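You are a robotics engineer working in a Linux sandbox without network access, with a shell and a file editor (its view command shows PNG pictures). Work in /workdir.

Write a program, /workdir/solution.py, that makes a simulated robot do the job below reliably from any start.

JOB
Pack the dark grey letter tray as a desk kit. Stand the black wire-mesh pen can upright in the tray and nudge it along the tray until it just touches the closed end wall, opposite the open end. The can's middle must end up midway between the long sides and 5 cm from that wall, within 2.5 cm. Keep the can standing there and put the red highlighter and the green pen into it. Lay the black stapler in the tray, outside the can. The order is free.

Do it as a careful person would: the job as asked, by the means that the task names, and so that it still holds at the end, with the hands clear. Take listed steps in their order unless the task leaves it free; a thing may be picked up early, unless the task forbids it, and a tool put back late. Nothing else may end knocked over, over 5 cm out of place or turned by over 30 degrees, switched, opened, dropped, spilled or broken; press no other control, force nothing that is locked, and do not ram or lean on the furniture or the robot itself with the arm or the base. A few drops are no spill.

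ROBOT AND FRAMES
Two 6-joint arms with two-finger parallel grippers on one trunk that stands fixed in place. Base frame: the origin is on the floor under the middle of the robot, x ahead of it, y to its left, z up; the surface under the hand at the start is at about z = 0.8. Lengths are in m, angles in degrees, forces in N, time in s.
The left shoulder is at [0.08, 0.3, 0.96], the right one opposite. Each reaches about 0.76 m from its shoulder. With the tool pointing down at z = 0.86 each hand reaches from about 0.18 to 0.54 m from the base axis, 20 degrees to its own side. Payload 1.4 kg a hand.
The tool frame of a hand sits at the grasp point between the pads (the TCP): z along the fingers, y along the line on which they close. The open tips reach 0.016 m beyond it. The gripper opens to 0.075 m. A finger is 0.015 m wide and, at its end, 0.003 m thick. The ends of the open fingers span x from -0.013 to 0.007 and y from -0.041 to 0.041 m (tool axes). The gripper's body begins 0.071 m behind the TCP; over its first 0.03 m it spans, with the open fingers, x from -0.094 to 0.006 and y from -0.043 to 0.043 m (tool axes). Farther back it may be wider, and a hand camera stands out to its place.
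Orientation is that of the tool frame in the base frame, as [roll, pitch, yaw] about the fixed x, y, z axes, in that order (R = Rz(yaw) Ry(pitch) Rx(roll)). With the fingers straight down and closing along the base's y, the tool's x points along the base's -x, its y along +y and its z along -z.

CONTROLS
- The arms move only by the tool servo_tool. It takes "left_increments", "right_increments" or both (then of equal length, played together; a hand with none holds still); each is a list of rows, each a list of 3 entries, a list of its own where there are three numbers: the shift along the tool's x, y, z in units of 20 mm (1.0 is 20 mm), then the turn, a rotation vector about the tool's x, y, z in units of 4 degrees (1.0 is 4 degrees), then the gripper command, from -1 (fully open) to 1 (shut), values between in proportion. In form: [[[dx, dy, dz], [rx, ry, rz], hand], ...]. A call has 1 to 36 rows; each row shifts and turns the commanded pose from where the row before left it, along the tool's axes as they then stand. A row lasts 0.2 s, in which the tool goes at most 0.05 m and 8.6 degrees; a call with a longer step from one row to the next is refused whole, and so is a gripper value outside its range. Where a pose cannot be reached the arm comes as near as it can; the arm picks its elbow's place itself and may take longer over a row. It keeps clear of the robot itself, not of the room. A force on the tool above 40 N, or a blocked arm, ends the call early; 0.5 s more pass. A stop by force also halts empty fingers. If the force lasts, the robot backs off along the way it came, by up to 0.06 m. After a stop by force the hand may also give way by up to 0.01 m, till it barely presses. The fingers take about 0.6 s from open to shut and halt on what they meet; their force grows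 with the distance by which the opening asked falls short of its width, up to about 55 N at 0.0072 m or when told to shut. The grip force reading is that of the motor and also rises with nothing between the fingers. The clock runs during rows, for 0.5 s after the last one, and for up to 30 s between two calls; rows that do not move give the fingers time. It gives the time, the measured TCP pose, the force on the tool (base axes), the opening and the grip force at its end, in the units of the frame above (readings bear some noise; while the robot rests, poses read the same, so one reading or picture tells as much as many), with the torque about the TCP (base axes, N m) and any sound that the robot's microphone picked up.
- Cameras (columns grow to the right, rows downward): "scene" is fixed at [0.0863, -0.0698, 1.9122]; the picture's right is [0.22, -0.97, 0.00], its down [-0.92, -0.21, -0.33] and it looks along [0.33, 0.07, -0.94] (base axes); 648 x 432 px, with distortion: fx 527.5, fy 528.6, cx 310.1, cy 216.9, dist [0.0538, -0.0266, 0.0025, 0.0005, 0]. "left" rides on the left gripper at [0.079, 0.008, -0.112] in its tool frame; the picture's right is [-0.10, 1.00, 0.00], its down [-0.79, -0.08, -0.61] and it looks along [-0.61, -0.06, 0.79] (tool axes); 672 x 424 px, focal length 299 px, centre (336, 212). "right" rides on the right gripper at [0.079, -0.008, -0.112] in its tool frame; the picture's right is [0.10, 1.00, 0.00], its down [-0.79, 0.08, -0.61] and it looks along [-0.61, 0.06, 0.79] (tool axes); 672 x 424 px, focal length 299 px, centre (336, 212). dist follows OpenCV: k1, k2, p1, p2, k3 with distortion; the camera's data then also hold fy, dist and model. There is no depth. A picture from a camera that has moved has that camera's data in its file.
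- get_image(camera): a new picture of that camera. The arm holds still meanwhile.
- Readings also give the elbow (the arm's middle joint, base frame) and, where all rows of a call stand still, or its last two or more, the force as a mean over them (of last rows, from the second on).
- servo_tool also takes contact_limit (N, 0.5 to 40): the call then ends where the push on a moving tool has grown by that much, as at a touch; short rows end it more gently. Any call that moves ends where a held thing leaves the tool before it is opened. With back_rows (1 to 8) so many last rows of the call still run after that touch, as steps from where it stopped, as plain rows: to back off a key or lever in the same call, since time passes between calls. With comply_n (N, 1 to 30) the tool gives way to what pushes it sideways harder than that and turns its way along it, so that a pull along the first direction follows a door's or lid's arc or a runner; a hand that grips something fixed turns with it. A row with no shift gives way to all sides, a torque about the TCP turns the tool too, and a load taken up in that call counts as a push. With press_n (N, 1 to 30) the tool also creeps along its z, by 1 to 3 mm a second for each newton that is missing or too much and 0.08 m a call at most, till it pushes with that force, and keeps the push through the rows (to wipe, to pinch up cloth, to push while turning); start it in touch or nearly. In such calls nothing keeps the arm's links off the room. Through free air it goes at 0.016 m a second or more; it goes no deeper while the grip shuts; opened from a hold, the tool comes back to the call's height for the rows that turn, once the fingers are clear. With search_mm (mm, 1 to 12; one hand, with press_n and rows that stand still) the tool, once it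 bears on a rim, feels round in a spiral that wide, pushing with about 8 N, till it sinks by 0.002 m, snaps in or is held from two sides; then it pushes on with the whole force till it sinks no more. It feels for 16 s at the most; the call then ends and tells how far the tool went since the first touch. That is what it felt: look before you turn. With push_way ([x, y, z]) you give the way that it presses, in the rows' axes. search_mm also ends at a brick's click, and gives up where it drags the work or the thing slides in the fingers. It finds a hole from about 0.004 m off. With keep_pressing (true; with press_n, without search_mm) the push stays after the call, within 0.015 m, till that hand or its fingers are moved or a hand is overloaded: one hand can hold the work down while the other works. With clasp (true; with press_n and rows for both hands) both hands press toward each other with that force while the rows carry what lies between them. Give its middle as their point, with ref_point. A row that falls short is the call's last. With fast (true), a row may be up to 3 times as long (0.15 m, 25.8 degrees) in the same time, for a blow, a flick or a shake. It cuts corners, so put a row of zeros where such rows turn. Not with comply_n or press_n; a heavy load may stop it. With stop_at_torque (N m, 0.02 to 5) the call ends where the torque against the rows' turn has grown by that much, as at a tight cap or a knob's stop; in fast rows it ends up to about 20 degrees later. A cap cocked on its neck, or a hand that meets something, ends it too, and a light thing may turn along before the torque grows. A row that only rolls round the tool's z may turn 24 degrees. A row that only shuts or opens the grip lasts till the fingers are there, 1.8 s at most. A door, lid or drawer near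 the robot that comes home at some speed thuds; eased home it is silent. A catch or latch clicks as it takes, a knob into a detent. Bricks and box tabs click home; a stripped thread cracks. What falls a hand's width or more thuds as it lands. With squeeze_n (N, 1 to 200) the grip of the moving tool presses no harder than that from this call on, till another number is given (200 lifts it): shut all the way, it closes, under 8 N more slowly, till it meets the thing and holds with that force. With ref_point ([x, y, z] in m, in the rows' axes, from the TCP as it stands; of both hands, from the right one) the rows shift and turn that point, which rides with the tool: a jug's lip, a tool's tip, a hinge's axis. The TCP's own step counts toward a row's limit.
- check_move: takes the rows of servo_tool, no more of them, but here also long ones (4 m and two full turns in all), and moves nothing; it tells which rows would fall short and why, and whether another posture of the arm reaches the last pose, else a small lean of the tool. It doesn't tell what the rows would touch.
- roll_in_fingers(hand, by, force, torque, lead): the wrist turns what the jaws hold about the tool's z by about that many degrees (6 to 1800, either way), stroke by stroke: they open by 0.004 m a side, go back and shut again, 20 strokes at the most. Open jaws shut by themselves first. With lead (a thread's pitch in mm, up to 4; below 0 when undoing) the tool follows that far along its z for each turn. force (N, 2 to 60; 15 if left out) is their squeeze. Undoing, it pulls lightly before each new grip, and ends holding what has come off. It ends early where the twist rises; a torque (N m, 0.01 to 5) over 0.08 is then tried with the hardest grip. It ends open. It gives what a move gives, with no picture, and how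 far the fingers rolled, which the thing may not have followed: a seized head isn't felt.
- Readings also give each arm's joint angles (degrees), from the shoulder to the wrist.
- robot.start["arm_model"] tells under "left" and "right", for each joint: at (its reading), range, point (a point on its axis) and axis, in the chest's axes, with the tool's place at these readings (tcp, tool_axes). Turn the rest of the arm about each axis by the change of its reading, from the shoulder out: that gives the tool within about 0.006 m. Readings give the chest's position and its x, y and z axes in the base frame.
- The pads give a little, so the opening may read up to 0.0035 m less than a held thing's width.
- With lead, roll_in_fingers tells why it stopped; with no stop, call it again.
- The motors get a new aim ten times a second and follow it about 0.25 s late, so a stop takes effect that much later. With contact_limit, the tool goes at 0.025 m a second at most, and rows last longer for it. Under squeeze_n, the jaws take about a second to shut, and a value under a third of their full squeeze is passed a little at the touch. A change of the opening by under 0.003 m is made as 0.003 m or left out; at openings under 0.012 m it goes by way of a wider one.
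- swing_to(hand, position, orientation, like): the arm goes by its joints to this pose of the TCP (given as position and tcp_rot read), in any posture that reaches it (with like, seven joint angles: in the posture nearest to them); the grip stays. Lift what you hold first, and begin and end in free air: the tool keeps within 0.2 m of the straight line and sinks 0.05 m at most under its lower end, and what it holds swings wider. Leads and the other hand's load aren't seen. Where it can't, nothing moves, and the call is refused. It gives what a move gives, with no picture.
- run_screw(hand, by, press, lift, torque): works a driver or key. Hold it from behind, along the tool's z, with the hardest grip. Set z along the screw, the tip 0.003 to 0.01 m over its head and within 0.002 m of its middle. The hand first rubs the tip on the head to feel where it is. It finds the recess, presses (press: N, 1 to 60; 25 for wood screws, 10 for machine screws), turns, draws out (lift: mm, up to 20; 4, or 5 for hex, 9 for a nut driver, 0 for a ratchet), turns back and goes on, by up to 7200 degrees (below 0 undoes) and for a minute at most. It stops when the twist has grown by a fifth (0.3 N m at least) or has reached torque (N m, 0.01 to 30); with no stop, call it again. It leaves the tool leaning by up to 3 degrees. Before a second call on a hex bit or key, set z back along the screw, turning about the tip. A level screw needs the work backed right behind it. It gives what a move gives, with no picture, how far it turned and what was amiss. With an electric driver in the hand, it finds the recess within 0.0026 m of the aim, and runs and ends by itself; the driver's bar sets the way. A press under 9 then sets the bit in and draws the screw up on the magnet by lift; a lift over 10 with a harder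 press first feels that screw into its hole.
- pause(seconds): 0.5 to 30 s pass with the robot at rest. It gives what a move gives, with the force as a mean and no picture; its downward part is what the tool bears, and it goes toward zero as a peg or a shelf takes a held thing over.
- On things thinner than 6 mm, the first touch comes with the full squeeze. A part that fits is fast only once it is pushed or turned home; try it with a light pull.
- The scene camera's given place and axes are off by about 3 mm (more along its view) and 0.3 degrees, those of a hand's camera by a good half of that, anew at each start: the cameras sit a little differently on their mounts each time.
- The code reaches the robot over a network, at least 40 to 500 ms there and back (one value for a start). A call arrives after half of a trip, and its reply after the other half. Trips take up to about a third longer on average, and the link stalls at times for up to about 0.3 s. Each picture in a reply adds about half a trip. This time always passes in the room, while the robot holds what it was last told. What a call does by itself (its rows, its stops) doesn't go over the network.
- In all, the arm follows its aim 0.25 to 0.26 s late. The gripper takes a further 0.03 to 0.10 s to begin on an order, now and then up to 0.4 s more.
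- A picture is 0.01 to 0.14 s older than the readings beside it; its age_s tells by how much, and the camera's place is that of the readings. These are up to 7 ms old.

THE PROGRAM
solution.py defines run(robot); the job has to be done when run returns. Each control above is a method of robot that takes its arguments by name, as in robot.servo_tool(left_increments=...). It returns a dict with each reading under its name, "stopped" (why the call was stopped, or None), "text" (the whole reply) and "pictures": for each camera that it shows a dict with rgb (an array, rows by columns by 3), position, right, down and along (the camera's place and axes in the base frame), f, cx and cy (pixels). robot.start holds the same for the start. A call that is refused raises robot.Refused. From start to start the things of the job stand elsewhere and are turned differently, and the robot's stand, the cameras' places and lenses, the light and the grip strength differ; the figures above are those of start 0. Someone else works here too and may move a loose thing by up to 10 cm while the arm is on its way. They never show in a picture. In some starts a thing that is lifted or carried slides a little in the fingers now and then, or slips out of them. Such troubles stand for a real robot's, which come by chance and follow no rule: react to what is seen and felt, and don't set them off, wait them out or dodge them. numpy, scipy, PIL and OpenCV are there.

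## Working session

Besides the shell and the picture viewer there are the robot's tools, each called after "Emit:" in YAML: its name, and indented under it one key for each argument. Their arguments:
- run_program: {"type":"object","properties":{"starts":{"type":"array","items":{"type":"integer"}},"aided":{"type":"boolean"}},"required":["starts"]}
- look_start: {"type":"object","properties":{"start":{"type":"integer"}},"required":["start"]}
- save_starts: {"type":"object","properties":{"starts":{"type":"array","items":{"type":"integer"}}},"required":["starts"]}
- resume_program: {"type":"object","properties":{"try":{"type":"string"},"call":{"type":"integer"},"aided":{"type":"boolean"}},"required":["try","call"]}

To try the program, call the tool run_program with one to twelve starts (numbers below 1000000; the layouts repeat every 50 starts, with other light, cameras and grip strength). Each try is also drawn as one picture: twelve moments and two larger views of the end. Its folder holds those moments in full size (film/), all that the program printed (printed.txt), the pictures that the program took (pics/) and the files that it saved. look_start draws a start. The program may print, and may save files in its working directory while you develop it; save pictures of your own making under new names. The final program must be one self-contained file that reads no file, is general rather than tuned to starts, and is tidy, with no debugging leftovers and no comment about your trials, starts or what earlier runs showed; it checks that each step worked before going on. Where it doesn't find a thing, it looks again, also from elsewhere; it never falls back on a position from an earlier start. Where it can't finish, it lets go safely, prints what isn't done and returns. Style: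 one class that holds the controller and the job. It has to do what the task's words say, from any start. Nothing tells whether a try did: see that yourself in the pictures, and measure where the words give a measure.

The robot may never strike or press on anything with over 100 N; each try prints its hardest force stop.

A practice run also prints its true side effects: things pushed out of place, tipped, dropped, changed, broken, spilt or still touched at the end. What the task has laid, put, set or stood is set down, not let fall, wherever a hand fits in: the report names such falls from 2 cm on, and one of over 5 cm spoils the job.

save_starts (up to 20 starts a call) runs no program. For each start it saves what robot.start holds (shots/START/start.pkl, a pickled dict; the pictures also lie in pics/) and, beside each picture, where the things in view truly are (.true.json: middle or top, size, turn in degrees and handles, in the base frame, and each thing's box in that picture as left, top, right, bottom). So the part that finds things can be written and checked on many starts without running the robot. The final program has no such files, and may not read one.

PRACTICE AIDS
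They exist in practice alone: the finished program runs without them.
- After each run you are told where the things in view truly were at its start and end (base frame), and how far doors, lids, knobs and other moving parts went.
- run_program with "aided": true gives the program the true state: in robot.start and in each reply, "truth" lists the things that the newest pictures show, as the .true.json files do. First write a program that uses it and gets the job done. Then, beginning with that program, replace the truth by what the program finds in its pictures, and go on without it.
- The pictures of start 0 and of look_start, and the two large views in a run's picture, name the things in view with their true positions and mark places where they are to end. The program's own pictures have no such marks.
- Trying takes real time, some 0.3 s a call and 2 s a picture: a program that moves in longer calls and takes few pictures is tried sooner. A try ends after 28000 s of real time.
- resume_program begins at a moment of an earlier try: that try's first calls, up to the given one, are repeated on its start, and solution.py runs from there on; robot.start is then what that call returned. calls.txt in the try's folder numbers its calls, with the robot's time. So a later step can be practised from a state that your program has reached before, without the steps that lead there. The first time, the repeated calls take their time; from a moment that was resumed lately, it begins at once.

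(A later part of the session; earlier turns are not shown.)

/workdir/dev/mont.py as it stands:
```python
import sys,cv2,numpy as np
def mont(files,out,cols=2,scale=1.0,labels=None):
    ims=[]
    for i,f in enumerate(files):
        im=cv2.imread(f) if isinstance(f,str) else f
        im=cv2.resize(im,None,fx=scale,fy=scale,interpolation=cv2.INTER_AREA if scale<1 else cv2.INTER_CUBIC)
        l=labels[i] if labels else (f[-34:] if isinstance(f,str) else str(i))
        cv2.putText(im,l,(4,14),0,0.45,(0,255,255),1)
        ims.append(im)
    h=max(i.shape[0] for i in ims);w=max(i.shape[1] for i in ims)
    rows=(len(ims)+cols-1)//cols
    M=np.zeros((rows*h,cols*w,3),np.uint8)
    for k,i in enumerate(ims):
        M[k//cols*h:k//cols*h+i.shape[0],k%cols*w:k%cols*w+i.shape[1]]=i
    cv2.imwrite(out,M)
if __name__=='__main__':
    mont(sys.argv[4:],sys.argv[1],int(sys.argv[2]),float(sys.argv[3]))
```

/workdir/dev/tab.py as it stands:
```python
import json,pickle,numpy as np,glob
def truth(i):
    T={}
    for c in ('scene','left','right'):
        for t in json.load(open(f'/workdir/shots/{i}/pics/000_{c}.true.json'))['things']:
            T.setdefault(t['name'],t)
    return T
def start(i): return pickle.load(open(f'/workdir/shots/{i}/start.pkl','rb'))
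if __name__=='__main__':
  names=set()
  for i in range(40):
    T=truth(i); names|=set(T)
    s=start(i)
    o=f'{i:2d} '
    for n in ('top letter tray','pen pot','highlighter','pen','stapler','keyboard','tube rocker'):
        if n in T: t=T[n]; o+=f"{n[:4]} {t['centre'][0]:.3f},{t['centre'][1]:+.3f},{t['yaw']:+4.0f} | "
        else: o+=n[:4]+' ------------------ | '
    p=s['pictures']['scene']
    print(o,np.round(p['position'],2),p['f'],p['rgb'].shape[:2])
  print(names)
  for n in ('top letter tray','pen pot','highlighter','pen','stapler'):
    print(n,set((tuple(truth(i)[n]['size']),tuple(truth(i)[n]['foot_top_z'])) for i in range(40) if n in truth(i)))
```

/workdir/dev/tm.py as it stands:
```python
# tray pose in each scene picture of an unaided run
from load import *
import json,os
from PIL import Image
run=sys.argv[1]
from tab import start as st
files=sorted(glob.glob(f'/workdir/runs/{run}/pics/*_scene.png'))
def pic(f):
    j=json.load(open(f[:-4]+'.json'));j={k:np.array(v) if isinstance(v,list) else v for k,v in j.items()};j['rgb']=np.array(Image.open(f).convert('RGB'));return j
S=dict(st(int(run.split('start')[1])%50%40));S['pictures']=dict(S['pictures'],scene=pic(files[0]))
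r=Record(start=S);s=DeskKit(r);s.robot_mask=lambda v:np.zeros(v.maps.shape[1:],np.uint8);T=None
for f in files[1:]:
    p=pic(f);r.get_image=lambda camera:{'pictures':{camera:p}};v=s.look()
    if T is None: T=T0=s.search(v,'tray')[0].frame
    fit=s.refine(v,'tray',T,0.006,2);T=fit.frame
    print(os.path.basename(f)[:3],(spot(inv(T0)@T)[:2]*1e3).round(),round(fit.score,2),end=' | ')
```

Emit:
run_program:
  starts: [46,401,402,403,405,406,408,410,411,413,415,416]

```text
start 46: the program ran to its end; ended at 714 s after 276 calls; force stops 0; side effects: none; picture: runs/034_start46/film.png
truly, at the start (base frame, m): pen pot middle [0.62, -0.219, 0.849], turned 0.0 degrees; letter tray top [0.696, 0.027, 0.804], turned 167.0 degrees; highlighter middle [0.43, -0.195, 0.808], turned 16.0 degrees; pen middle [0.432, 0.045, 0.805], turned -102.0 degrees; stapler middle [0.427, 0.24, 0.816], turned -164.0 degrees; stapler arm middle [0.426, 0.24, 0.841], turned to -0.0 degrees (shut 0.0, open 9.0); folded cleaning cloth middle [0.448, -0.378, 0.803], its own corners [[0.366, -0.301, 0.801], [0.366, -0.308, 0.803], [0.37, -0.308, 0.804], [0.377, -0.304, 0.805]], 27% lying open; sponge middle [0.62, -0.4, 0.816]; keyboard middle [0.505, 0.561, 0.813], turned -88.0 degrees; tube rocker power switch middle [0.681, -0.555, 0.821], turned to -12.0 degrees (shut -12.0, open 12.0); blood counter tube drawer middle [0.658, 0.61, 0.902], slid to 0.0 (shut 0.0, open 0.11); tube rocker middle [0.77, -0.45, 0.852], turned -90.0 degrees; tube rocker cradle middle [0.78, -0.45, 0.894], turned to 0.0 degrees (shut -22.0, open 22.0); top letter tray middle [0.696, 0.027, 0.835], turned 167.0 degrees
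truly, at the end (base frame, m): pen pot middle [0.671, -0.095, 0.853], turned 37.0 degrees; letter tray top [0.697, 0.026, 0.804], turned 167.0 degrees; highlighter middle [0.671, -0.105, 0.864], turned -161.0 degrees; pen middle [0.659, -0.091, 0.871], turned -50.0 degrees; stapler middle [0.715, 0.118, 0.82], turned 171.0 degrees; folded cleaning cloth middle [0.448, -0.378, 0.803], its own corners [[0.366, -0.301, 0.801], [0.366, -0.308, 0.803], [0.37, -0.308, 0.804], [0.377, -0.304, 0.805]], 27% lying open; keyboard middle [0.505, 0.561, 0.813], turned -88.0 degrees
truly, parts that move: stapler arm turns from 0 (shut) to 9 (open) degrees: -0 at the start, -0 to -0 on the way, -0 at the end; tube rocker power switch turns from -12 (shut) to 12 (open) degrees: -12 at the start, -12 to -12 on the way, -12 at the end; blood counter tube drawer slides from 0 (shut) to 110 (open) mm: 0 at the start, 0 to 0 on the way, 0 at the end; tube rocker cradle turns from -22 (shut) to 22 (open) degrees: 0 at the start, 0 to 0 on the way, 0 at the end; blood counter control key slides from 0 (shut) to 2 (open) mm: -0 at the start, -0 to -0 on the way, -0 at the end; blood counter clean key slides from 0 (shut) to 2 (open) mm: -0 at the start, -0 to -0 on the way, -0 at the end; blood counter lyse feed arm turns from 0 (shut) to 90 (open) degrees: -0 at the start, -0 to -0 on the way, -0 at the end; blood counter count key slides from 0 (shut) to 2 (open) mm: -0 at the start, -0 to -0 on the way, -0 at the end
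The desk kit is packed.

start 401: the program ran to its end; ended at 609 s after 219 calls; force stops 0; side effects: none; picture: runs/034_start401/film.png
truly, at the start (base frame, m): pen pot middle [0.693, -0.175, 0.849], turned 151.0 degrees; letter tray top [0.672, 0.047, 0.804], turned 93.0 degrees; highlighter middle [0.424, -0.196, 0.808], turned -167.0 degrees; pen middle [0.426, 0.024, 0.805], turned -89.0 degrees; stapler middle [0.427, 0.265, 0.816], turned -109.0 degrees; stapler arm middle [0.427, 0.264, 0.841], turned to -0.0 degrees (shut 0.0, open 9.0); folded cleaning cloth middle [0.498, -0.428, 0.803], its own corners [[0.416, -0.351, 0.801], [0.416, -0.358, 0.803], [0.42, -0.358, 0.804], [0.427, -0.354, 0.805]], 27% lying open; keyboard middle [0.486, 0.61, 0.813], turned -88.0 degrees; top letter tray middle [0.672, 0.047, 0.835], turned 93.0 degrees; blood counter tube drawer middle [0.708, 0.56, 0.902], slid to 0.0 (shut 0.0, open 0.11)
truly, at the end (base frame, m): pen pot middle [0.551, 0.04, 0.853], turned 165.0 degrees; letter tray top [0.675, 0.046, 0.804], turned 92.0 degrees; highlighter middle [0.569, 0.055, 0.869], turned -117.0 degrees; pen middle [0.544, 0.042, 0.867], turned -61.0 degrees; stapler middle [0.718, 0.062, 0.82], turned 166.0 degrees; keyboard middle [0.486, 0.61, 0.813], turned -88.0 degrees; folded cleaning cloth middle [0.498, -0.428, 0.803], its own corners [[0.416, -0.351, 0.801], [0.416, -0.358, 0.803], [0.42, -0.358, 0.804], [0.427, -0.354, 0.805]], 27% lying open
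truly, parts that move: stapler arm turns from 0 (shut) to 9 (open) degrees: -0 at the start, -0 to -0 on the way, -0 at the end; blood counter tube drawer slides from 0 (shut) to 110 (open) mm: 0 at the start, 0 to 0 on the way, 0 at the end; blood counter clean key slides from 0 (shut) to 2 (open) mm: -0 at the start, -0 to -0 on the way, -0 at the end; blood counter control key slides from 0 (shut) to 2 (open) mm: -0 at the start, -0 to -0 on the way, -0 at the end; blood counter lyse feed arm turns from 0 (shut) to 90 (open) degrees: -0 at the start, -0 to -0 on the way, -0 at the end; blood counter count key slides from 0 (shut) to 2 (open) mm: -0 at the start, -0 to -0 on the way, -0 at the end; tube rocker cradle turns from -22 (shut) to 22 (open) degrees: 0 at the start, 0 to 0 on the way, 0 at the end; tube rocker power switch turns from -12 (shut) to 12 (open) degrees: -12 at the start, -12 to -12 on the way, -12 at the end
Trouble: the left hand met something on its way down
The desk kit is packed.

start 402: the program ran to its end; ended at 847 s after 299 calls; force stops 0; side effects: none; picture: runs/034_start402/film.png
truly, at the start (base frame, m): pen pot middle [0.679, -0.093, 0.849], turned 102.0 degrees; letter tray top [0.744, 0.197, 0.804], turned 63.0 degrees; highlighter middle [0.475, -0.19, 0.808], turned 120.0 degrees; pen middle [0.425, 0.004, 0.805], turned 132.0 degrees; stapler middle [0.441, 0.319, 0.816], turned 131.0 degrees; stapler arm middle [0.44, 0.32, 0.841], turned to -0.0 degrees (shut 0.0, open 9.0); folded cleaning cloth middle [0.498, -0.378, 0.803], its own corners [[0.416, -0.301, 0.801], [0.416, -0.308, 0.803], [0.42, -0.308, 0.804], [0.427, -0.304, 0.805]], 27% lying open; sponge middle [0.67, -0.4, 0.816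]; top letter tray middle [0.744, 0.197, 0.835], turned 63.0 degrees; keyboard middle [0.519, 0.66, 0.813], turned -88.0 degrees; blood counter control key middle [0.688, 0.535, 1.025], slid to -0.0 (shut 0.0, open 0.002); blood counter clean key middle [0.688, 0.535, 1.06], slid to -0.0 (shut 0.0, open 0.002); tube rocker power switch middle [0.731, -0.555, 0.821], turned to -12.0 degrees (shut -12.0, open 12.0); tip cabinet top drawer middle [0.603, -0.578, 0.613], slid to 0.0 (shut 0.0, open 0.4); blood counter tube drawer middle [0.708, 0.61, 0.902], slid to 0.0 (shut 0.0, open 0.11)
truly, at the end (base frame, m): pen pot middle [0.634, 0.258, 0.853], turned 127.0 degrees; letter tray top [0.743, 0.198, 0.804], turned 63.0 degrees; highlighter middle [0.651, 0.258, 0.869], turned -11.0 degrees; pen middle [0.636, 0.265, 0.867], turned -152.0 degrees; stapler middle [0.742, 0.162, 0.82], turned 175.0 degrees; folded cleaning cloth middle [0.498, -0.378, 0.803], its own corners [[0.416, -0.301, 0.801], [0.416, -0.308, 0.803], [0.42, -0.308, 0.804], [0.427, -0.304, 0.805]], 27% lying open; keyboard middle [0.519, 0.66, 0.813], turned -88.0 degrees
truly, parts that move: stapler arm turns from 0 (shut) to 9 (open) degrees: -0 at the start, -0 to -0 on the way, -0 at the end; blood counter control key slides from 0 (shut) to 2 (open) mm: -0 at the start, -0 to -0 on the way, -0 at the end; blood counter clean key slides from 0 (shut) to 2 (open) mm: -0 at the start, -0 to -0 on the way, -0 at the end; tube rocker power switch turns from -12 (shut) to 12 (open) degrees: -12 at the start, -12 to -12 on the way, -12 at the end; tip cabinet top drawer slides from 0 (shut) to 400 (open) mm: 0 at the start, 0 to 0 on the way, 0 at the end; blood counter tube drawer slides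 from 0 (shut) to 110 (open) mm: 0 at the start, 0 to 0 on the way, 0 at the end; blood counter count key slides from 0 (shut) to 2 (open) mm: -0 at the start, -0 to -0 on the way, -0 at the end; blood counter lyse feed arm turns from 0 (shut) to 90 (open) degrees: -0 at the start, -0 to -0 on the way, -0 at the end
Trouble: the right hand does not see the tray where it was
Trouble: the left hand does not see the can where it was
The desk kit is packed.

start 403: the program ran to its end; ended at 473 s after 185 calls; force stops 0; side effects: none; picture: runs/034_start403/film.png
truly, at the start (base frame, m): pen pot middle [0.69, -0.003, 0.849], turned -89.0 degrees; letter tray top [0.67, 0.249, 0.804], turned -86.0 degrees; highlighter middle [0.435, -0.102, 0.808], turned 46.0 degrees; pen middle [0.364, 0.038, 0.805], turned 84.0 degrees; stapler middle [0.398, 0.347, 0.816], turned -4.0 degrees; stapler arm middle [0.399, 0.347, 0.841], turned to -0.0 degrees (shut 0.0, open 9.0); folded cleaning cloth middle [0.448, -0.328, 0.803], its own corners [[0.366, -0.251, 0.801], [0.366, -0.258, 0.803], [0.37, -0.258, 0.804], [0.377, -0.254, 0.805]], 27% lying open; sponge middle [0.62, -0.35, 0.816]; top letter tray middle [0.67, 0.249, 0.835], turned -86.0 degrees; tube rocker power switch middle [0.681, -0.505, 0.821], turned to -12.0 degrees (shut -12.0, open 12.0); tip cabinet top drawer middle [0.553, -0.528, 0.613], slid to 0.0 (shut 0.0, open 0.4); tube rocker middle [0.77, -0.4, 0.852], turned -90.0 degrees; tube rocker cradle middle [0.78, -0.4, 0.894], turned to 0.0 degrees (shut -22.0, open 22.0); blood counter control key middle [0.638, 0.585, 1.025], slid to -0.0 (shut 0.0, open 0.002); blood counter clean key middle [0.638, 0.585, 1.06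], slid to -0.0 (shut 0.0, open 0.002); blood counter tube drawer middle [0.658, 0.66, 0.902], slid to 0.0 (shut 0.0, open 0.11)
truly, at the end (base frame, m): pen pot middle [0.799, 0.258, 0.853], turned -75.0 degrees; letter tray top [0.675, 0.249, 0.804], turned -86.0 degrees; highlighter middle [0.823, 0.253, 0.869], turned 41.0 degrees; pen middle [0.802, 0.253, 0.867], turned 141.0 degrees; stapler middle [0.627, 0.27, 0.82], turned -9.0 degrees; folded cleaning cloth middle [0.448, -0.328, 0.803], its own corners [[0.366, -0.251, 0.801], [0.366, -0.258, 0.803], [0.37, -0.258, 0.804], [0.377, -0.254, 0.805]], 27% lying open; blood counter control key middle [0.638, 0.585, 1.025], slid to -0.0 (shut 0.0, open 0.002); blood counter clean key middle [0.638, 0.585, 1.06], slid to -0.0 (shut 0.0, open 0.002); keyboard middle [0.505, 0.751, 0.813], turned -88.0 degrees
truly, parts that move: stapler arm turns from 0 (shut) to 9 (open) degrees: -0 at the start, -0 to -0 on the way, -0 at the end; tube rocker power switch turns from -12 (shut) to 12 (open) degrees: -12 at the start, -12 to -12 on the way, -12 at the end; tip cabinet top drawer slides from 0 (shut) to 400 (open) mm: 0 at the start, 0 to 0 on the way, 0 at the end; tube rocker cradle turns from -22 (shut) to 22 (open) degrees: 0 at the start, 0 to 0 on the way, 0 at the end; blood counter control key slides from 0 (shut) to 2 (open) mm: -0 at the start, -0 to -0 on the way, -0 at the end; blood counter clean key slides from 0 (shut) to 2 (open) mm: -0 at the start, -0 to -0 on the way, -0 at the end; blood counter tube drawer slides from 0 (shut) to 110 (open) mm: 0 at the start, 0 to 0 on the way, 0 at the end; blood counter count key slides from 0 (shut) to 2 (open) mm: -0 at the start, -0 to -0 on the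 way, -0 at the end
The desk kit is packed.

start 405: the program ran to its end; ended at 437 s after 186 calls; force stops 0; side effects: none; picture: runs/034_start405/film.png
truly, at the start (base frame, m): pen pot middle [0.702, -0.19, 0.849], turned -21.0 degrees; letter tray top [0.685, 0.108, 0.804], turned 131.0 degrees; highlighter middle [0.458, -0.166, 0.808], turned -165.0 degrees; pen middle [0.429, 0.179, 0.805], turned -86.0 degrees; stapler middle [0.396, 0.341, 0.816], turned -106.0 degrees; stapler arm middle [0.396, 0.34, 0.841], turned to -0.0 degrees (shut 0.0, open 9.0); folded cleaning cloth middle [0.448, -0.378, 0.803], its own corners [[0.366, -0.301, 0.801], [0.366, -0.308, 0.803], [0.37, -0.308, 0.804], [0.377, -0.304, 0.805]], 27% lying open; sponge middle [0.62, -0.4, 0.816]; top letter tray middle [0.685, 0.108, 0.835], turned 131.0 degrees; keyboard middle [0.463, 0.66, 0.813], turned -88.0 degrees; tube rocker power switch middle [0.681, -0.555, 0.821], turned to -12.0 degrees (shut -12.0, open 12.0); blood counter tube drawer middle [0.658, 0.61, 0.902], slid to 0.0 (shut 0.0, open 0.11); tube rocker middle [0.77, -0.45, 0.852], turned -90.0 degrees; tube rocker cradle middle [0.78, -0.45, 0.894], turned to 0.0 degrees (shut -22.0, open 22.0)
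truly, at the end (base frame, m): pen pot middle [0.591, 0.026, 0.853], turned 2.0 degrees; letter tray top [0.685, 0.108, 0.804], turned 131.0 degrees; highlighter middle [0.584, 0.023, 0.863], turned 139.0 degrees; pen middle [0.592, 0.041, 0.868], turned -29.0 degrees; stapler middle [0.683, 0.113, 0.82], turned 148.0 degrees; folded cleaning cloth middle [0.448, -0.378, 0.803], its own corners [[0.366, -0.301, 0.801], [0.366, -0.308, 0.803], [0.37, -0.308, 0.804], [0.377, -0.304, 0.805]], 27% lying open; keyboard middle [0.463, 0.66, 0.813], turned -88.0 degrees
truly, parts that move: stapler arm turns from 0 (shut) to 9 (open) degrees: -0 at the start, -0 to -0 on the way, -0 at the end; tube rocker power switch turns from -12 (shut) to 12 (open) degrees: -12 at the start, -12 to -12 on the way, -12 at the end; blood counter tube drawer slides from 0 (shut) to 110 (open) mm: 0 at the start, 0 to 0 on the way, 0 at the end; tube rocker cradle turns from -22 (shut) to 22 (open) degrees: 0 at the start, 0 to 0 on the way, 0 at the end; blood counter control key slides from 0 (shut) to 2 (open) mm: -0 at the start, -0 to -0 on the way, -0 at the end; blood counter clean key slides from 0 (shut) to 2 (open) mm: -0 at the start, -0 to -0 on the way, -0 at the end; blood counter lyse feed arm turns from 0 (shut) to 90 (open) degrees: -0 at the start, -0 to -0 on the way, -0 at the end; blood counter diluent feed arm turns from 0 (shut) to 90 (open) degrees: -0 at the start, -0 to -0 on the way, -0 at the end
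The desk kit is packed.

start 406: the program ran to its end; ended at 689 s after 271 calls; force stops 0; side effects: none; picture: runs/034_start406/film.png
truly, at the start (base frame, m): pen pot middle [0.789, -0.258, 0.849], turned 173.0 degrees; letter tray top [0.759, 0.06, 0.804], turned 52.0 degrees; highlighter middle [0.494, -0.221, 0.808], turned -180.0 degrees; pen middle [0.498, -0.069, 0.805], turned -68.0 degrees; stapler middle [0.443, 0.065, 0.816], turned -1.0 degrees; folded cleaning cloth middle [0.498, -0.428, 0.803], its own corners [[0.416, -0.351, 0.801], [0.416, -0.358, 0.803], [0.42, -0.358, 0.804], [0.427, -0.354, 0.805]], 27% lying open; stapler arm middle [0.444, 0.065, 0.841], turned to -0.0 degrees (shut 0.0, open 9.0); keyboard middle [0.555, 0.51, 0.813], turned -88.0 degrees; sponge middle [0.67, -0.45, 0.816]; blood counter control key middle [0.688, 0.485, 1.025], slid to -0.0 (shut 0.0, open 0.002); blood counter clean key middle [0.688, 0.485, 1.06], slid to -0.0 (shut 0.0, open 0.002); blood counter tube drawer middle [0.708, 0.56, 0.902], slid to 0.0 (shut 0.0, open 0.11); blood counter count key middle [0.688, 0.55, 1.06], slid to -0.0 (shut 0.0, open 0.002); top letter tray middle [0.759, 0.06, 0.835], turned 52.0 degrees
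truly, at the end (base frame, m): pen pot middle [0.659, 0.135, 0.853], turned -152.0 degrees; letter tray top [0.759, 0.061, 0.804], turned 52.0 degrees; highlighter middle [0.678, 0.129, 0.869], turned -30.0 degrees; pen middle [0.638, 0.124, 0.877], turned -166.0 degrees; stapler middle [0.709, 0.077, 0.82], turned 36.0 degrees; folded cleaning cloth middle [0.498, -0.428, 0.803], its own corners [[0.416, -0.351, 0.801], [0.416, -0.358, 0.803], [0.42, -0.358, 0.804], [0.427, -0.354, 0.805]], 27% lying open; keyboard middle [0.555, 0.51, 0.813], turned -88.0 degrees
truly, parts that move: stapler arm turns from 0 (shut) to 9 (open) degrees: -0 at the start, -0 to -0 on the way, -0 at the end; blood counter control key slides from 0 (shut) to 2 (open) mm: -0 at the start, -0 to -0 on the way, -0 at the end; blood counter clean key slides from 0 (shut) to 2 (open) mm: -0 at the start, -0 to -0 on the way, -0 at the end; blood counter tube drawer slides from 0 (shut) to 110 (open) mm: 0 at the start, 0 to 0 on the way, 0 at the end; blood counter count key slides from 0 (shut) to 2 (open) mm: -0 at the start, -0 to -0 on the way, -0 at the end; blood counter lyse feed arm turns from 0 (shut) to 90 (open) degrees: -0 at the start, -0 to -0 on the way, -0 at the end; tube rocker cradle turns from -22 (shut) to 22 (open) degrees: 0 at the start, 0 to 0 on the way, 0 at the end; tube rocker power switch turns from -12 (shut) to 12 (open) degrees: -12 at the start, -12 to -12 on the way, -12 at the end
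The desk kit is packed.

start 408: the program ran to its end; ended at 572 s after 226 calls; force stops 0; side effects: none; picture: runs/034_start408/film.png
truly, at the start (base frame, m): pen pot middle [0.585, -0.255, 0.849], turned 53.0 degrees; letter tray top [0.596, 0.113, 0.804], turned -71.0 degrees; highlighter middle [0.483, -0.162, 0.808], turned 103.0 degrees; pen middle [0.368, -0.204, 0.805], turned -24.0 degrees; stapler middle [0.325, 0.183, 0.816], turned 60.0 degrees; stapler arm middle [0.326, 0.184, 0.841], turned to -0.0 degrees (shut 0.0, open 9.0); folded cleaning cloth middle [0.398, -0.428, 0.803], its own corners [[0.316, -0.351, 0.801], [0.316, -0.358, 0.803], [0.32, -0.358, 0.804], [0.327, -0.354, 0.805]], 27% lying open; sponge middle [0.57, -0.45, 0.816]; keyboard middle [0.455, 0.521, 0.813], turned -88.0 degrees; top letter tray middle [0.596, 0.113, 0.835], turned -71.0 degrees; blood counter control key middle [0.588, 0.485, 1.025], slid to -0.0 (shut 0.0, open 0.002); blood counter clean key middle [0.588, 0.485, 1.06], slid to -0.0 (shut 0.0, open 0.002); blood counter tube drawer middle [0.608, 0.56, 0.902], slid to 0.0 (shut 0.0, open 0.11); blood counter count key middle [0.588, 0.55, 1.06], slid to -0.0 (shut 0.0, open 0.002); tube rocker middle [0.72, -0.5, 0.852], turned -90.0 degrees; tube rocker power switch middle [0.631, -0.605, 0.821], turned to -12.0 degrees (shut -12.0, open 12.0)
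truly, at the end (base frame, m): pen pot middle [0.716, 0.153, 0.853], turned 32.0 degrees; letter tray top [0.597, 0.113, 0.804], turned -71.0 degrees; highlighter middle [0.741, 0.146, 0.869], turned -21.0 degrees; pen middle [0.7, 0.144, 0.873], turned -138.0 degrees; stapler middle [0.554, 0.131, 0.82], turned 21.0 degrees; folded cleaning cloth middle [0.398, -0.428, 0.803], its own corners [[0.316, -0.351, 0.801], [0.316, -0.358, 0.803], [0.32, -0.358, 0.804], [0.327, -0.354, 0.805]], 27% lying open; keyboard middle [0.455, 0.521, 0.813], turned -88.0 degrees; blood counter control key middle [0.588, 0.485, 1.025], slid to -0.0 (shut 0.0, open 0.002); blood counter clean key middle [0.588, 0.485, 1.06], slid to -0.0 (shut 0.0, open 0.002); blood counter count key middle [0.588, 0.55, 1.06], slid to -0.0 (shut 0.0, open 0.002); blood counter tube drawer middle [0.608, 0.56, 0.902], slid to 0.0 (shut 0.0, open 0.11); sponge middle [0.57, -0.45, 0.816]
truly, parts that move: stapler arm turns from 0 (shut) to 9 (open) degrees: -0 at the start, -0 to -0 on the way, -0 at the end; blood counter control key slides from 0 (shut) to 2 (open) mm: -0 at the start, -0 to -0 on the way, -0 at the end; blood counter clean key slides from 0 (shut) to 2 (open) mm: -0 at the start, -0 to -0 on the way, -0 at the end; blood counter tube drawer slides from 0 (shut) to 110 (open) mm: 0 at the start, 0 to 0 on the way, 0 at the end; blood counter count key slides from 0 (shut) to 2 (open) mm: -0 at the start, -0 to -0 on the way, -0 at the end; tube rocker power switch turns from -12 (shut) to 12 (open) degrees: -12 at the start, -12 to -12 on the way, -12 at the end; tube rocker cradle turns from -22 (shut) to 22 (open) degrees: 0 at the start, 0 to 0 on the way, 0 at the end; blood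 counter lyse feed arm turns from 0 (shut) to 90 (open) degrees: -0 at the start, -0 to -0 on the way, -0 at the end
The desk kit is packed.

start 410: the program ran to its end; ended at 465 s after 187 calls; force stops 0; side effects: none; picture: runs/034_start410/film.png
truly, at the start (base frame, m): pen pot middle [0.573, -0.273, 0.849], turned -28.0 degrees; letter tray top [0.581, 0.053, 0.804], turned 1.0 degrees; highlighter middle [0.407, -0.236, 0.808], turned 84.0 degrees; pen middle [0.301, -0.096, 0.805], turned -81.0 degrees; stapler middle [0.275, 0.136, 0.816], turned -123.0 degrees; folded cleaning cloth middle [0.348, -0.478, 0.803], its own corners [[0.266, -0.401, 0.801], [0.266, -0.408, 0.803], [0.27, -0.408, 0.804], [0.277, -0.404, 0.805]], 27% lying open; stapler arm middle [0.274, 0.135, 0.841], turned to -0.0 degrees (shut 0.0, open 9.0); blood counter control key middle [0.538, 0.435, 1.025], slid to -0.0 (shut 0.0, open 0.002); sponge middle [0.52, -0.5, 0.816]; blood counter clean key middle [0.538, 0.435, 1.06], slid to -0.0 (shut 0.0, open 0.002); blood counter tube drawer middle [0.558, 0.51, 0.902], slid to 0.0 (shut 0.0, open 0.11); keyboard middle [0.358, 0.56, 0.813], turned -88.0 degrees; blood counter count key middle [0.538, 0.5, 1.06], slid to -0.0 (shut 0.0, open 0.002); top letter tray middle [0.581, 0.053, 0.835], turned 1.0 degrees; counter's lyse bottle middle [0.735, 0.335, 0.884], turned -90.0 degrees; blood counter lyse feed arm middle [0.751, 0.335, 0.958], turned to -0.0 degrees (shut 0.0, open 90.0)
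truly, at the end (base frame, m): pen pot middle [0.582, 0.179, 0.853], turned 31.0 degrees; letter tray top [0.583, 0.055, 0.804], turned 1.0 degrees; highlighter middle [0.595, 0.195, 0.869], turned 45.0 degrees; pen middle [0.578, 0.182, 0.867], turned -44.0 degrees; stapler middle [0.586, -0.023, 0.82], turned -151.0 degrees; folded cleaning cloth middle [0.348, -0.478, 0.803], its own corners [[0.266, -0.401, 0.801], [0.266, -0.408, 0.803], [0.27, -0.408, 0.804], [0.277, -0.404, 0.805]], 27% lying open; keyboard middle [0.358, 0.56, 0.813], turned -88.0 degrees; blood counter count key middle [0.538, 0.5, 1.06], slid to -0.0 (shut 0.0, open 0.002); blood counter control key middle [0.538, 0.435, 1.025], slid to -0.0 (shut 0.0, open 0.002); blood counter clean key middle [0.538, 0.435, 1.06], slid to -0.0 (shut 0.0, open 0.002); sponge middle [0.52, -0.5, 0.816]; blood counter tube drawer middle [0.558, 0.51, 0.902], slid to 0.0 (shut 0.0, open 0.11)
truly, parts that move: stapler arm turns from 0 (shut) to 9 (open) degrees: -0 at the start, -0 to -0 on the way, -0 at the end; blood counter control key slides from 0 (shut) to 2 (open) mm: -0 at the start, -0 to -0 on the way, -0 at the end; blood counter clean key slides from 0 (shut) to 2 (open) mm: -0 at the start, -0 to -0 on the way, -0 at the end; blood counter tube drawer slides from 0 (shut) to 110 (open) mm: 0 at the start, 0 to 0 on the way, 0 at the end; blood counter count key slides from 0 (shut) to 2 (open) mm: -0 at the start, -0 to -0 on the way, -0 at the end; blood counter lyse feed arm turns from 0 (shut) to 90 (open) degrees: -0 at the start, -0 to -0 on the way, -0 at the end; tube rocker cradle turns from -22 (shut) to 22 (open) degrees: 0 at the start, 0 to 0 on the way, 0 at the end; tube rocker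 power switch turns from -12 (shut) to 12 (open) degrees: -12 at the start, -12 to -12 on the way, -12 at the end
The desk kit is packed.

start 411: the program ran to its end; ended at 558 s after 220 calls; force stops 0; side effects: none; picture: runs/034_start411/film.png
truly, at the start (base frame, m): pen pot middle [0.649, -0.173, 0.849], turned 178.0 degrees; letter tray top [0.651, 0.132, 0.804], turned -93.0 degrees; highlighter middle [0.347, -0.183, 0.808], turned 38.0 degrees; pen middle [0.404, -0.015, 0.805], turned 102.0 degrees; stapler middle [0.314, 0.231, 0.816], turned -112.0 degrees; stapler arm middle [0.313, 0.23, 0.841], turned to -0.0 degrees (shut 0.0, open 9.0); folded cleaning cloth middle [0.348, -0.478, 0.803], its own corners [[0.266, -0.401, 0.801], [0.266, -0.408, 0.803], [0.27, -0.408, 0.804], [0.277, -0.404, 0.805]], 27% lying open; blood counter control key middle [0.538, 0.435, 1.025], slid to -0.0 (shut 0.0, open 0.002); sponge middle [0.52, -0.5, 0.816]; blood counter clean key middle [0.538, 0.435, 1.06], slid to -0.0 (shut 0.0, open 0.002); blood counter tube drawer middle [0.558, 0.51, 0.902], slid to 0.0 (shut 0.0, open 0.11); blood counter count key middle [0.538, 0.5, 1.06], slid to -0.0 (shut 0.0, open 0.002); keyboard middle [0.405, 0.602, 0.813], turned -88.0 degrees; top letter tray middle [0.651, 0.132, 0.835], turned -93.0 degrees; counter's lyse bottle middle [0.735, 0.335, 0.884], turned -90.0 degrees; blood counter lyse feed arm middle [0.751, 0.335, 0.958], turned to -0.0 degrees (shut 0.0, open 90.0)
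truly, at the end (base frame, m): pen pot middle [0.776, 0.124, 0.853], turned 69.0 degrees; highlighter middle [0.801, 0.114, 0.869], turned -18.0 degrees; pen middle [0.784, 0.135, 0.868], turned 163.0 degrees; stapler middle [0.582, 0.159, 0.82], turned 136.0 degrees; folded cleaning cloth middle [0.348, -0.478, 0.803], its own corners [[0.266, -0.401, 0.801], [0.266, -0.408, 0.803], [0.27, -0.408, 0.804], [0.277, -0.404, 0.805]], 27% lying open; keyboard middle [0.405, 0.602, 0.813], turned -88.0 degrees; blood counter count key middle [0.538, 0.5, 1.06], slid to -0.0 (shut 0.0, open 0.002); blood counter control key middle [0.538, 0.435, 1.025], slid to -0.0 (shut 0.0, open 0.002); blood counter clean key middle [0.538, 0.435, 1.06], slid to -0.0 (shut 0.0, open 0.002); sponge middle [0.52, -0.5, 0.816]; blood counter tube drawer middle [0.558, 0.51, 0.902], slid to 0.0 (shut 0.0, open 0.11)
truly, parts that move: stapler arm turns from 0 (shut) to 9 (open) degrees: -0 at the start, -0 to -0 on the way, -0 at the end; blood counter control key slides from 0 (shut) to 2 (open) mm: -0 at the start, -0 to -0 on the way, -0 at the end; blood counter clean key slides from 0 (shut) to 2 (open) mm: -0 at the start, -0 to -0 on the way, -0 at the end; blood counter tube drawer slides from 0 (shut) to 110 (open) mm: 0 at the start, 0 to 0 on the way, 0 at the end; blood counter count key slides from 0 (shut) to 2 (open) mm: -0 at the start, -0 to -0 on the way, -0 at the end; blood counter lyse feed arm turns from 0 (shut) to 90 (open) degrees: -0 at the start, -0 to -0 on the way, -0 at the end; tube rocker cradle turns from -22 (shut) to 22 (open) degrees: 0 at the start, 0 to 0 on the way, 0 at the end; tube rocker power switch turns from -12 (shut) to 12 (open) degrees: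 -12 at the start, -12 to -12 on the way, -12 at the end
Trouble: the right arm was stopped: stopped in row 5 (right hand): the held thing left the tool; the commanded pose is now the measured one
The desk kit is packed.

start 413: the program ran to its end; ended at 590 s after 201 calls; force stops 0; side effects: none; picture: runs/034_start413/film.png
truly, at the start (base frame, m): pen pot middle [0.569, -0.103, 0.849], turned -164.0 degrees; letter tray top [0.711, 0.128, 0.804], turned 82.0 degrees; highlighter middle [0.33, -0.178, 0.808], turned -25.0 degrees; pen middle [0.356, 0.039, 0.805], turned -152.0 degrees; stapler middle [0.349, 0.198, 0.816], turned 168.0 degrees; stapler arm middle [0.348, 0.198, 0.841], turned to -0.0 degrees (shut 0.0, open 9.0); folded cleaning cloth middle [0.398, -0.428, 0.803], its own corners [[0.316, -0.351, 0.801], [0.316, -0.358, 0.803], [0.32, -0.358, 0.804], [0.327, -0.354, 0.805]], 27% lying open; sponge middle [0.57, -0.45, 0.816]; blood counter control key middle [0.588, 0.485, 1.025], slid to -0.0 (shut 0.0, open 0.002); blood counter clean key middle [0.588, 0.485, 1.06], slid to -0.0 (shut 0.0, open 0.002); blood counter tube drawer middle [0.608, 0.56, 0.902], slid to 0.0 (shut 0.0, open 0.11); keyboard middle [0.455, 0.641, 0.813], turned -88.0 degrees; top letter tray middle [0.711, 0.128, 0.835], turned 82.0 degrees; blood counter count key middle [0.588, 0.55, 1.06], slid to -0.0 (shut 0.0, open 0.002); tube rocker middle [0.72, -0.5, 0.852], turned -90.0 degrees; tube rocker cradle middle [0.73, -0.5, 0.894], turned to 0.0 degrees (shut -22.0, open 22.0)
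truly, at the end (base frame, m): pen pot middle [0.589, 0.138, 0.853], turned -124.0 degrees; letter tray top [0.711, 0.128, 0.804], turned 82.0 degrees; highlighter middle [0.6, 0.153, 0.869], turned 53.0 degrees; pen middle [0.61, 0.142, 0.875], turned 36.0 degrees; stapler middle [0.728, 0.164, 0.82], turned 163.0 degrees; folded cleaning cloth middle [0.398, -0.428, 0.803], its own corners [[0.316, -0.351, 0.801], [0.316, -0.358, 0.803], [0.32, -0.358, 0.804], [0.327, -0.354, 0.805]], 27% lying open; keyboard middle [0.455, 0.641, 0.813], turned -88.0 degrees; blood counter control key middle [0.588, 0.485, 1.025], slid to -0.0 (shut 0.0, open 0.002); blood counter clean key middle [0.588, 0.485, 1.06], slid to -0.0 (shut 0.0, open 0.002); blood counter count key middle [0.588, 0.55, 1.06], slid to -0.0 (shut 0.0, open 0.002); blood counter tube drawer middle [0.608, 0.56, 0.902], slid to 0.0 (shut 0.0, open 0.11); sponge middle [0.57, -0.45, 0.816]
truly, parts that move: stapler arm turns from 0 (shut) to 9 (open) degrees: -0 at the start, -0 to -0 on the way, -0 at the end; blood counter control key slides from 0 (shut) to 2 (open) mm: -0 at the start, -0 to -0 on the way, -0 at the end; blood counter clean key slides from 0 (shut) to 2 (open) mm: -0 at the start, -0 to -0 on the way, -0 at the end; blood counter tube drawer slides from 0 (shut) to 110 (open) mm: 0 at the start, 0 to 0 on the way, 0 at the end; blood counter count key slides from 0 (shut) to 2 (open) mm: -0 at the start, -0 to -0 on the way, -0 at the end; tube rocker cradle turns from -22 (shut) to 22 (open) degrees: 0 at the start, 0 to 0 on the way, 0 at the end; tube rocker power switch turns from -12 (shut) to 12 (open) degrees: -12 at the start, -12 to -12 on the way, -12 at the end; blood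 counter lyse feed arm turns from 0 (shut) to 90 (open) degrees: -0 at the start, -0 to -0 on the way, -0 at the end
Trouble: the left hand does not see the stapler where it was
The desk kit is packed.

start 415: the program ran to its end; ended at 550 s after 220 calls; force stops 0; side effects: none; picture: runs/034_start415/film.png
truly, at the start (base frame, m): pen pot middle [0.759, -0.226, 0.849], turned -170.0 degrees; letter tray top [0.699, 0.063, 0.804], turned 19.0 degrees; highlighter middle [0.53, -0.24, 0.808], turned -163.0 degrees; pen middle [0.421, -0.063, 0.805], turned 136.0 degrees; stapler middle [0.457, 0.205, 0.816], turned 89.0 degrees; stapler arm middle [0.457, 0.206, 0.841], turned to -0.0 degrees (shut 0.0, open 9.0); folded cleaning cloth middle [0.498, -0.428, 0.803], its own corners [[0.416, -0.351, 0.801], [0.416, -0.358, 0.803], [0.42, -0.358, 0.804], [0.427, -0.354, 0.805]], 27% lying open; keyboard middle [0.555, 0.515, 0.813], turned -88.0 degrees; sponge middle [0.67, -0.45, 0.816]; blood counter control key middle [0.688, 0.485, 1.025], slid to -0.0 (shut 0.0, open 0.002); top letter tray middle [0.699, 0.063, 0.835], turned 19.0 degrees; blood counter clean key middle [0.688, 0.485, 1.06], slid to -0.0 (shut 0.0, open 0.002); blood counter tube drawer middle [0.708, 0.56, 0.902], slid to 0.0 (shut 0.0, open 0.11); blood counter count key middle [0.688, 0.55, 1.06], slid to -0.0 (shut 0.0, open 0.002)
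truly, at the end (base frame, m): pen pot middle [0.655, 0.186, 0.853], turned -153.0 degrees; letter tray top [0.699, 0.069, 0.804], turned 19.0 degrees; highlighter middle [0.651, 0.185, 0.863], turned -36.0 degrees; pen middle [0.653, 0.198, 0.878], turned 2.0 degrees; stapler middle [0.713, -0.007, 0.82], turned 20.0 degrees; folded cleaning cloth middle [0.498, -0.428, 0.803], its own corners [[0.416, -0.351, 0.801], [0.416, -0.358, 0.803], [0.42, -0.358, 0.804], [0.427, -0.354, 0.805]], 27% lying open; keyboard middle [0.555, 0.515, 0.813], turned -88.0 degrees
truly, parts that move: stapler arm turns from 0 (shut) to 9 (open) degrees: -0 at the start, -0 to -0 on the way, -0 at the end; blood counter control key slides from 0 (shut) to 2 (open) mm: -0 at the start, -0 to -0 on the way, -0 at the end; blood counter clean key slides from 0 (shut) to 2 (open) mm: -0 at the start, -0 to -0 on the way, -0 at the end; blood counter tube drawer slides from 0 (shut) to 110 (open) mm: 0 at the start, 0 to 0 on the way, 0 at the end; blood counter count key slides from 0 (shut) to 2 (open) mm: -0 at the start, -0 to -0 on the way, -0 at the end; blood counter lyse feed arm turns from 0 (shut) to 90 (open) degrees: -0 at the start, -0 to -0 on the way, -0 at the end; tube rocker cradle turns from -22 (shut) to 22 (open) degrees: 0 at the start, 0 to 0 on the way, 0 at the end; tube rocker power switch turns from -12 (shut) to 12 (open) degrees: -12 at the start, -12 to -12 on the way, -12 at the end
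The desk kit is packed.

start 416: the program ran to its end; ended at 486 s after 187 calls; force stops 0; side effects: none; picture: runs/034_start416/film.png
truly, at the start (base frame, m): pen pot middle [0.519, -0.231, 0.849], turned -1.0 degrees; letter tray top [0.565, 0.052, 0.804], turned -123.0 degrees; highlighter middle [0.399, -0.249, 0.808], turned -57.0 degrees; pen middle [0.292, -0.101, 0.805], turned -79.0 degrees; stapler middle [0.259, 0.15, 0.816], turned -73.0 degrees; folded cleaning cloth middle [0.348, -0.478, 0.803], its own corners [[0.266, -0.401, 0.801], [0.266, -0.408, 0.803], [0.27, -0.408, 0.804], [0.277, -0.404, 0.805]], 27% lying open; stapler arm middle [0.259, 0.149, 0.841], turned to -0.0 degrees (shut 0.0, open 9.0); blood counter control key middle [0.538, 0.435, 1.025], slid to -0.0 (shut 0.0, open 0.002); sponge middle [0.52, -0.5, 0.816]; blood counter clean key middle [0.538, 0.435, 1.06], slid to -0.0 (shut 0.0, open 0.002); blood counter tube drawer middle [0.558, 0.51, 0.902], slid to 0.0 (shut 0.0, open 0.11); keyboard middle [0.334, 0.56, 0.813], turned -88.0 degrees; blood counter count key middle [0.538, 0.5, 1.06], slid to -0.0 (shut 0.0, open 0.002); top letter tray middle [0.565, 0.052, 0.835], turned -123.0 degrees; counter's lyse bottle middle [0.735, 0.335, 0.884], turned -90.0 degrees; blood counter lyse feed arm middle [0.751, 0.335, 0.958], turned to -0.0 degrees (shut 0.0, open 90.0)
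truly, at the end (base frame, m): pen pot middle [0.669, -0.014, 0.853], turned 31.0 degrees; letter tray top [0.565, 0.052, 0.804], turned -123.0 degrees; highlighter middle [0.679, -0.001, 0.869], turned 5.0 degrees; pen middle [0.663, -0.016, 0.867], turned -12.0 degrees; stapler middle [0.506, 0.047, 0.82], turned -51.0 degrees; keyboard middle [0.334, 0.56, 0.813], turned -88.0 degrees; folded cleaning cloth middle [0.348, -0.478, 0.803], its own corners [[0.266, -0.401, 0.801], [0.266, -0.408, 0.803], [0.27, -0.408, 0.804], [0.277, -0.404, 0.805]], 27% lying open; blood counter count key middle [0.538, 0.5, 1.06], slid to -0.0 (shut 0.0, open 0.002); blood counter control key middle [0.538, 0.435, 1.025], slid to -0.0 (shut 0.0, open 0.002); blood counter clean key middle [0.538, 0.435, 1.06], slid to -0.0 (shut 0.0, open 0.002); sponge middle [0.52, -0.5, 0.816]; blood counter tube drawer middle [0.558, 0.51, 0.902], slid to 0.0 (shut 0.0, open 0.11)
truly, parts that move: stapler arm turns from 0 (shut) to 9 (open) degrees: -0 at the start, -0 to -0 on the way, -0 at the end; blood counter control key slides from 0 (shut) to 2 (open) mm: -0 at the start, -0 to -0 on the way, -0 at the end; blood counter clean key slides from 0 (shut) to 2 (open) mm: -0 at the start, -0 to -0 on the way, -0 at the end; blood counter tube drawer slides from 0 (shut) to 110 (open) mm: 0 at the start, 0 to 0 on the way, 0 at the end; blood counter count key slides from 0 (shut) to 2 (open) mm: -0 at the start, -0 to -0 on the way, -0 at the end; blood counter lyse feed arm turns from 0 (shut) to 90 (open) degrees: -0 at the start, -0 to -0 on the way, -0 at the end; tube rocker cradle turns from -22 (shut) to 22 (open) degrees: 0 at the start, 0 to 0 on the way, 0 at the end; tube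 rocker power switch turns from -12 (shut) to 12 (open) degrees: -12 at the start, -12 to -12 on the way, -12 at the end
The desk kit is packed.
```

```bash
cd /workdir && export OMP_NUM_THREADS=1 OPENBLAS_NUM_THREADS=1 && cat dev/chk.py && python3 dev/chk.py <<'E'
46 696 27 697 26 167 671 -95 853 671 -105 864 659 -91 871 715 118 820 171
401 672 47 675 46 92 551 40 853 569 55 869 544 42 867 718 62 820 166
402 744 197 743 198 63 634 258 853 651 258 869 636 265 867 742 162 820 175
403 670 249 675 249 -86 799 258 853 823 253 869 802 253 867 627 270 820 -9
405 685 108 685 108 131 591 26 853 584 23 863 592 41 868 683 113 820 148
406 759 60 759 61 52 659 135 853 678 129 869 638 124 877 709 77 820 36
408 596 113 597 113 -71 716 153 853 741 146 869 700 144 873 554 131 820 21
410 581 53 583 55 1 582 179 853 595 195 869 578 182 867 586 -23 820 -151
411 651 132 651 132 -93 776 124 853 801 114 869 784 135 868 582 159 820 136
413 711 128 711 128 82 589 138 853 600 153 869 610 142 875 728 164 820 163
415 699 63 699 69 19 655 186 853 651 185 863 653 198 878 713 -7 820 20
416 565 52 565 52 -123 669 -14 853 679 -1 869 663 -16 867 506 47 820 -51
E
(cd dev && python3 tm.py 034_start411 | tail -3)
python3 - <<'E'
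import glob,sys,cv2
sys.path.insert(0,'dev')
from mont import mont
S=[46,401,402,403,405,406,408,410,411,413,415,416]
f=[sorted(p for p in glob.glob(f'runs/034_start{s}/pics/*.png') if 'scene' not in p)[-1] for s in S]
mont(f,'v/fa.png',4,0.72,[str(s) for s in S])
f=[sorted(glob.glob(f'runs/034_start{s}/pics/*scene.png'))[-1] for s in S]
mont(f,'v/fb.png',4,0.75,[str(s) for s in S])
E
```

```text
# rows: start, tray0 x y, tray x y yaw, can x y z, hi x y z, pen x y z, stapler x y z yaw
import sys,numpy as np
for l in sys.stdin:
    if not l.strip(): continue
    n,x0,y0,tx,ty,tyaw,cx,cy,cz,hx,hy,hz,px,py,pz,sx,sy,sz,syaw=map(float,l.split())
    a=np.radians(tyaw+90);R=np.array([[np.cos(a),np.sin(a)],[-np.sin(a),np.cos(a)]])
    c=R@[cx-tx,cy-ty];s=R@[sx-tx,sy-ty];b=np.radians(syaw)-a
    u=np.array([np.cos(b),np.sin(b)]);v=np.array([-u[1],u[0]])
    cor=np.array([s+i*75*u+j*19*v for i in(-1,1) for j in(-1,1)])
    along=np.clip((c-s)@u,-75,75);side=np.clip((c-s)@v,-19,19)
    print('%d tray moved %2.0f | can mid from wall %3.0f off-centre %3.0f z %d | hi %2.0f z%d pen %2.0f z%d | stapler z%d margin x %3.0f y %3.0f to can %3.0f'%(n,np.hypot(tx-x0,ty-y0),164-c[0],c[1],cz,np.hypot(hx-cx,hy-cy),hz,np.hypot(px-cx,py-cy),pz,sz,164-abs(cor[:,0]).max(),117.5-abs(cor[:,1]).max(),np.linalg.norm(c-s-along*u-side*v)-40))
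46 tray moved  1 | can mid from wall  40 off-centre   2 z 853 | hi 10 z864 pen 13 z871 | stapler z820 margin x  46 y  38 to can 158
401 tray moved  3 | can mid from wall  40 off-centre   2 z 853 | hi 23 z869 pen  7 z867 | stapler z820 margin x  43 y  64 to can  52
402 tray moved  1 | can mid from wall  40 off-centre  -4 z 853 | hi 17 z869 pen  7 z867 | stapler z820 margin x  72 y  39 to can  39
403 tray moved  5 | can mid from wall  40 off-centre   0 z 853 | hi 25 z869 pen  6 z867 | stapler z820 margin x  40 y  58 to can  57
405 tray moved  0 | can mid from wall  39 off-centre   0 z 853 | hi  8 z863 pen 15 z868 | stapler z820 margin x 122 y  35 to can  64
406 tray moved  1 | can mid from wall  40 off-centre   3 z 853 | hi 20 z869 pen 24 z877 | stapler z820 margin x  76 y  22 to can  17
408 tray moved  1 | can mid from wall  38 off-centre  -1 z 853 | hi 26 z869 pen 18 z873 | stapler z820 margin x  54 y  65 to can  46
410 tray moved  3 | can mid from wall  40 off-centre  -1 z 853 | hi 21 z869 pen  5 z867 | stapler z820 margin x  34 y  41 to can 121
411 tray moved  0 | can mid from wall  39 off-centre  -1 z 853 | hi 27 z869 pen 14 z868 | stapler z820 margin x  25 y  31 to can  87
413 tray moved  0 | can mid from wall  42 off-centre   7 z 853 | hi 19 z869 pen 21 z875 | stapler z820 margin x  75 y  49 to can  29
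415 tray moved  6 | can mid from wall  39 off-centre   4 z 853 | hi  4 z863 pen 12 z878 | stapler z820 margin x  67 y  31 to can 142
416 tray moved  0 | can mid from wall  41 off-centre   1 z 853 | hi 16 z869 pen  6 z867 | stapler z820 margin x  40 y  40 to can  62
007 [ 0. -0.] 0.74 | 008 [0. 0.] 0.74 | 028 [-0.  0.] 0.74 | 036 [ 0. -0.] 0.74 | 052 [ 0. -0.] 0.72 | 062 [-0. -0.] 0.74 | 070 [0. 0.] 0.72 | 086 [1. 1.] 0.6 | 099 [ 0. -0.] 0.74 | 111 [-0.  0.] 0.69 | 126 [1. 0.] 0.76 | 137 [1. 0.] 0.75 | 151 [1. 1.] 0.62 | 162 [1. 0.] 0.76 | 178 [1. 0.] 0.74 | 195 [1. 1.] 0.51 | 206 [1. 0.] 0.75 | 217 [ 1. -0.] 0.72 | 233 [2. 1.] 0.49 | 244 [1. 0.] 0.73 | 
```

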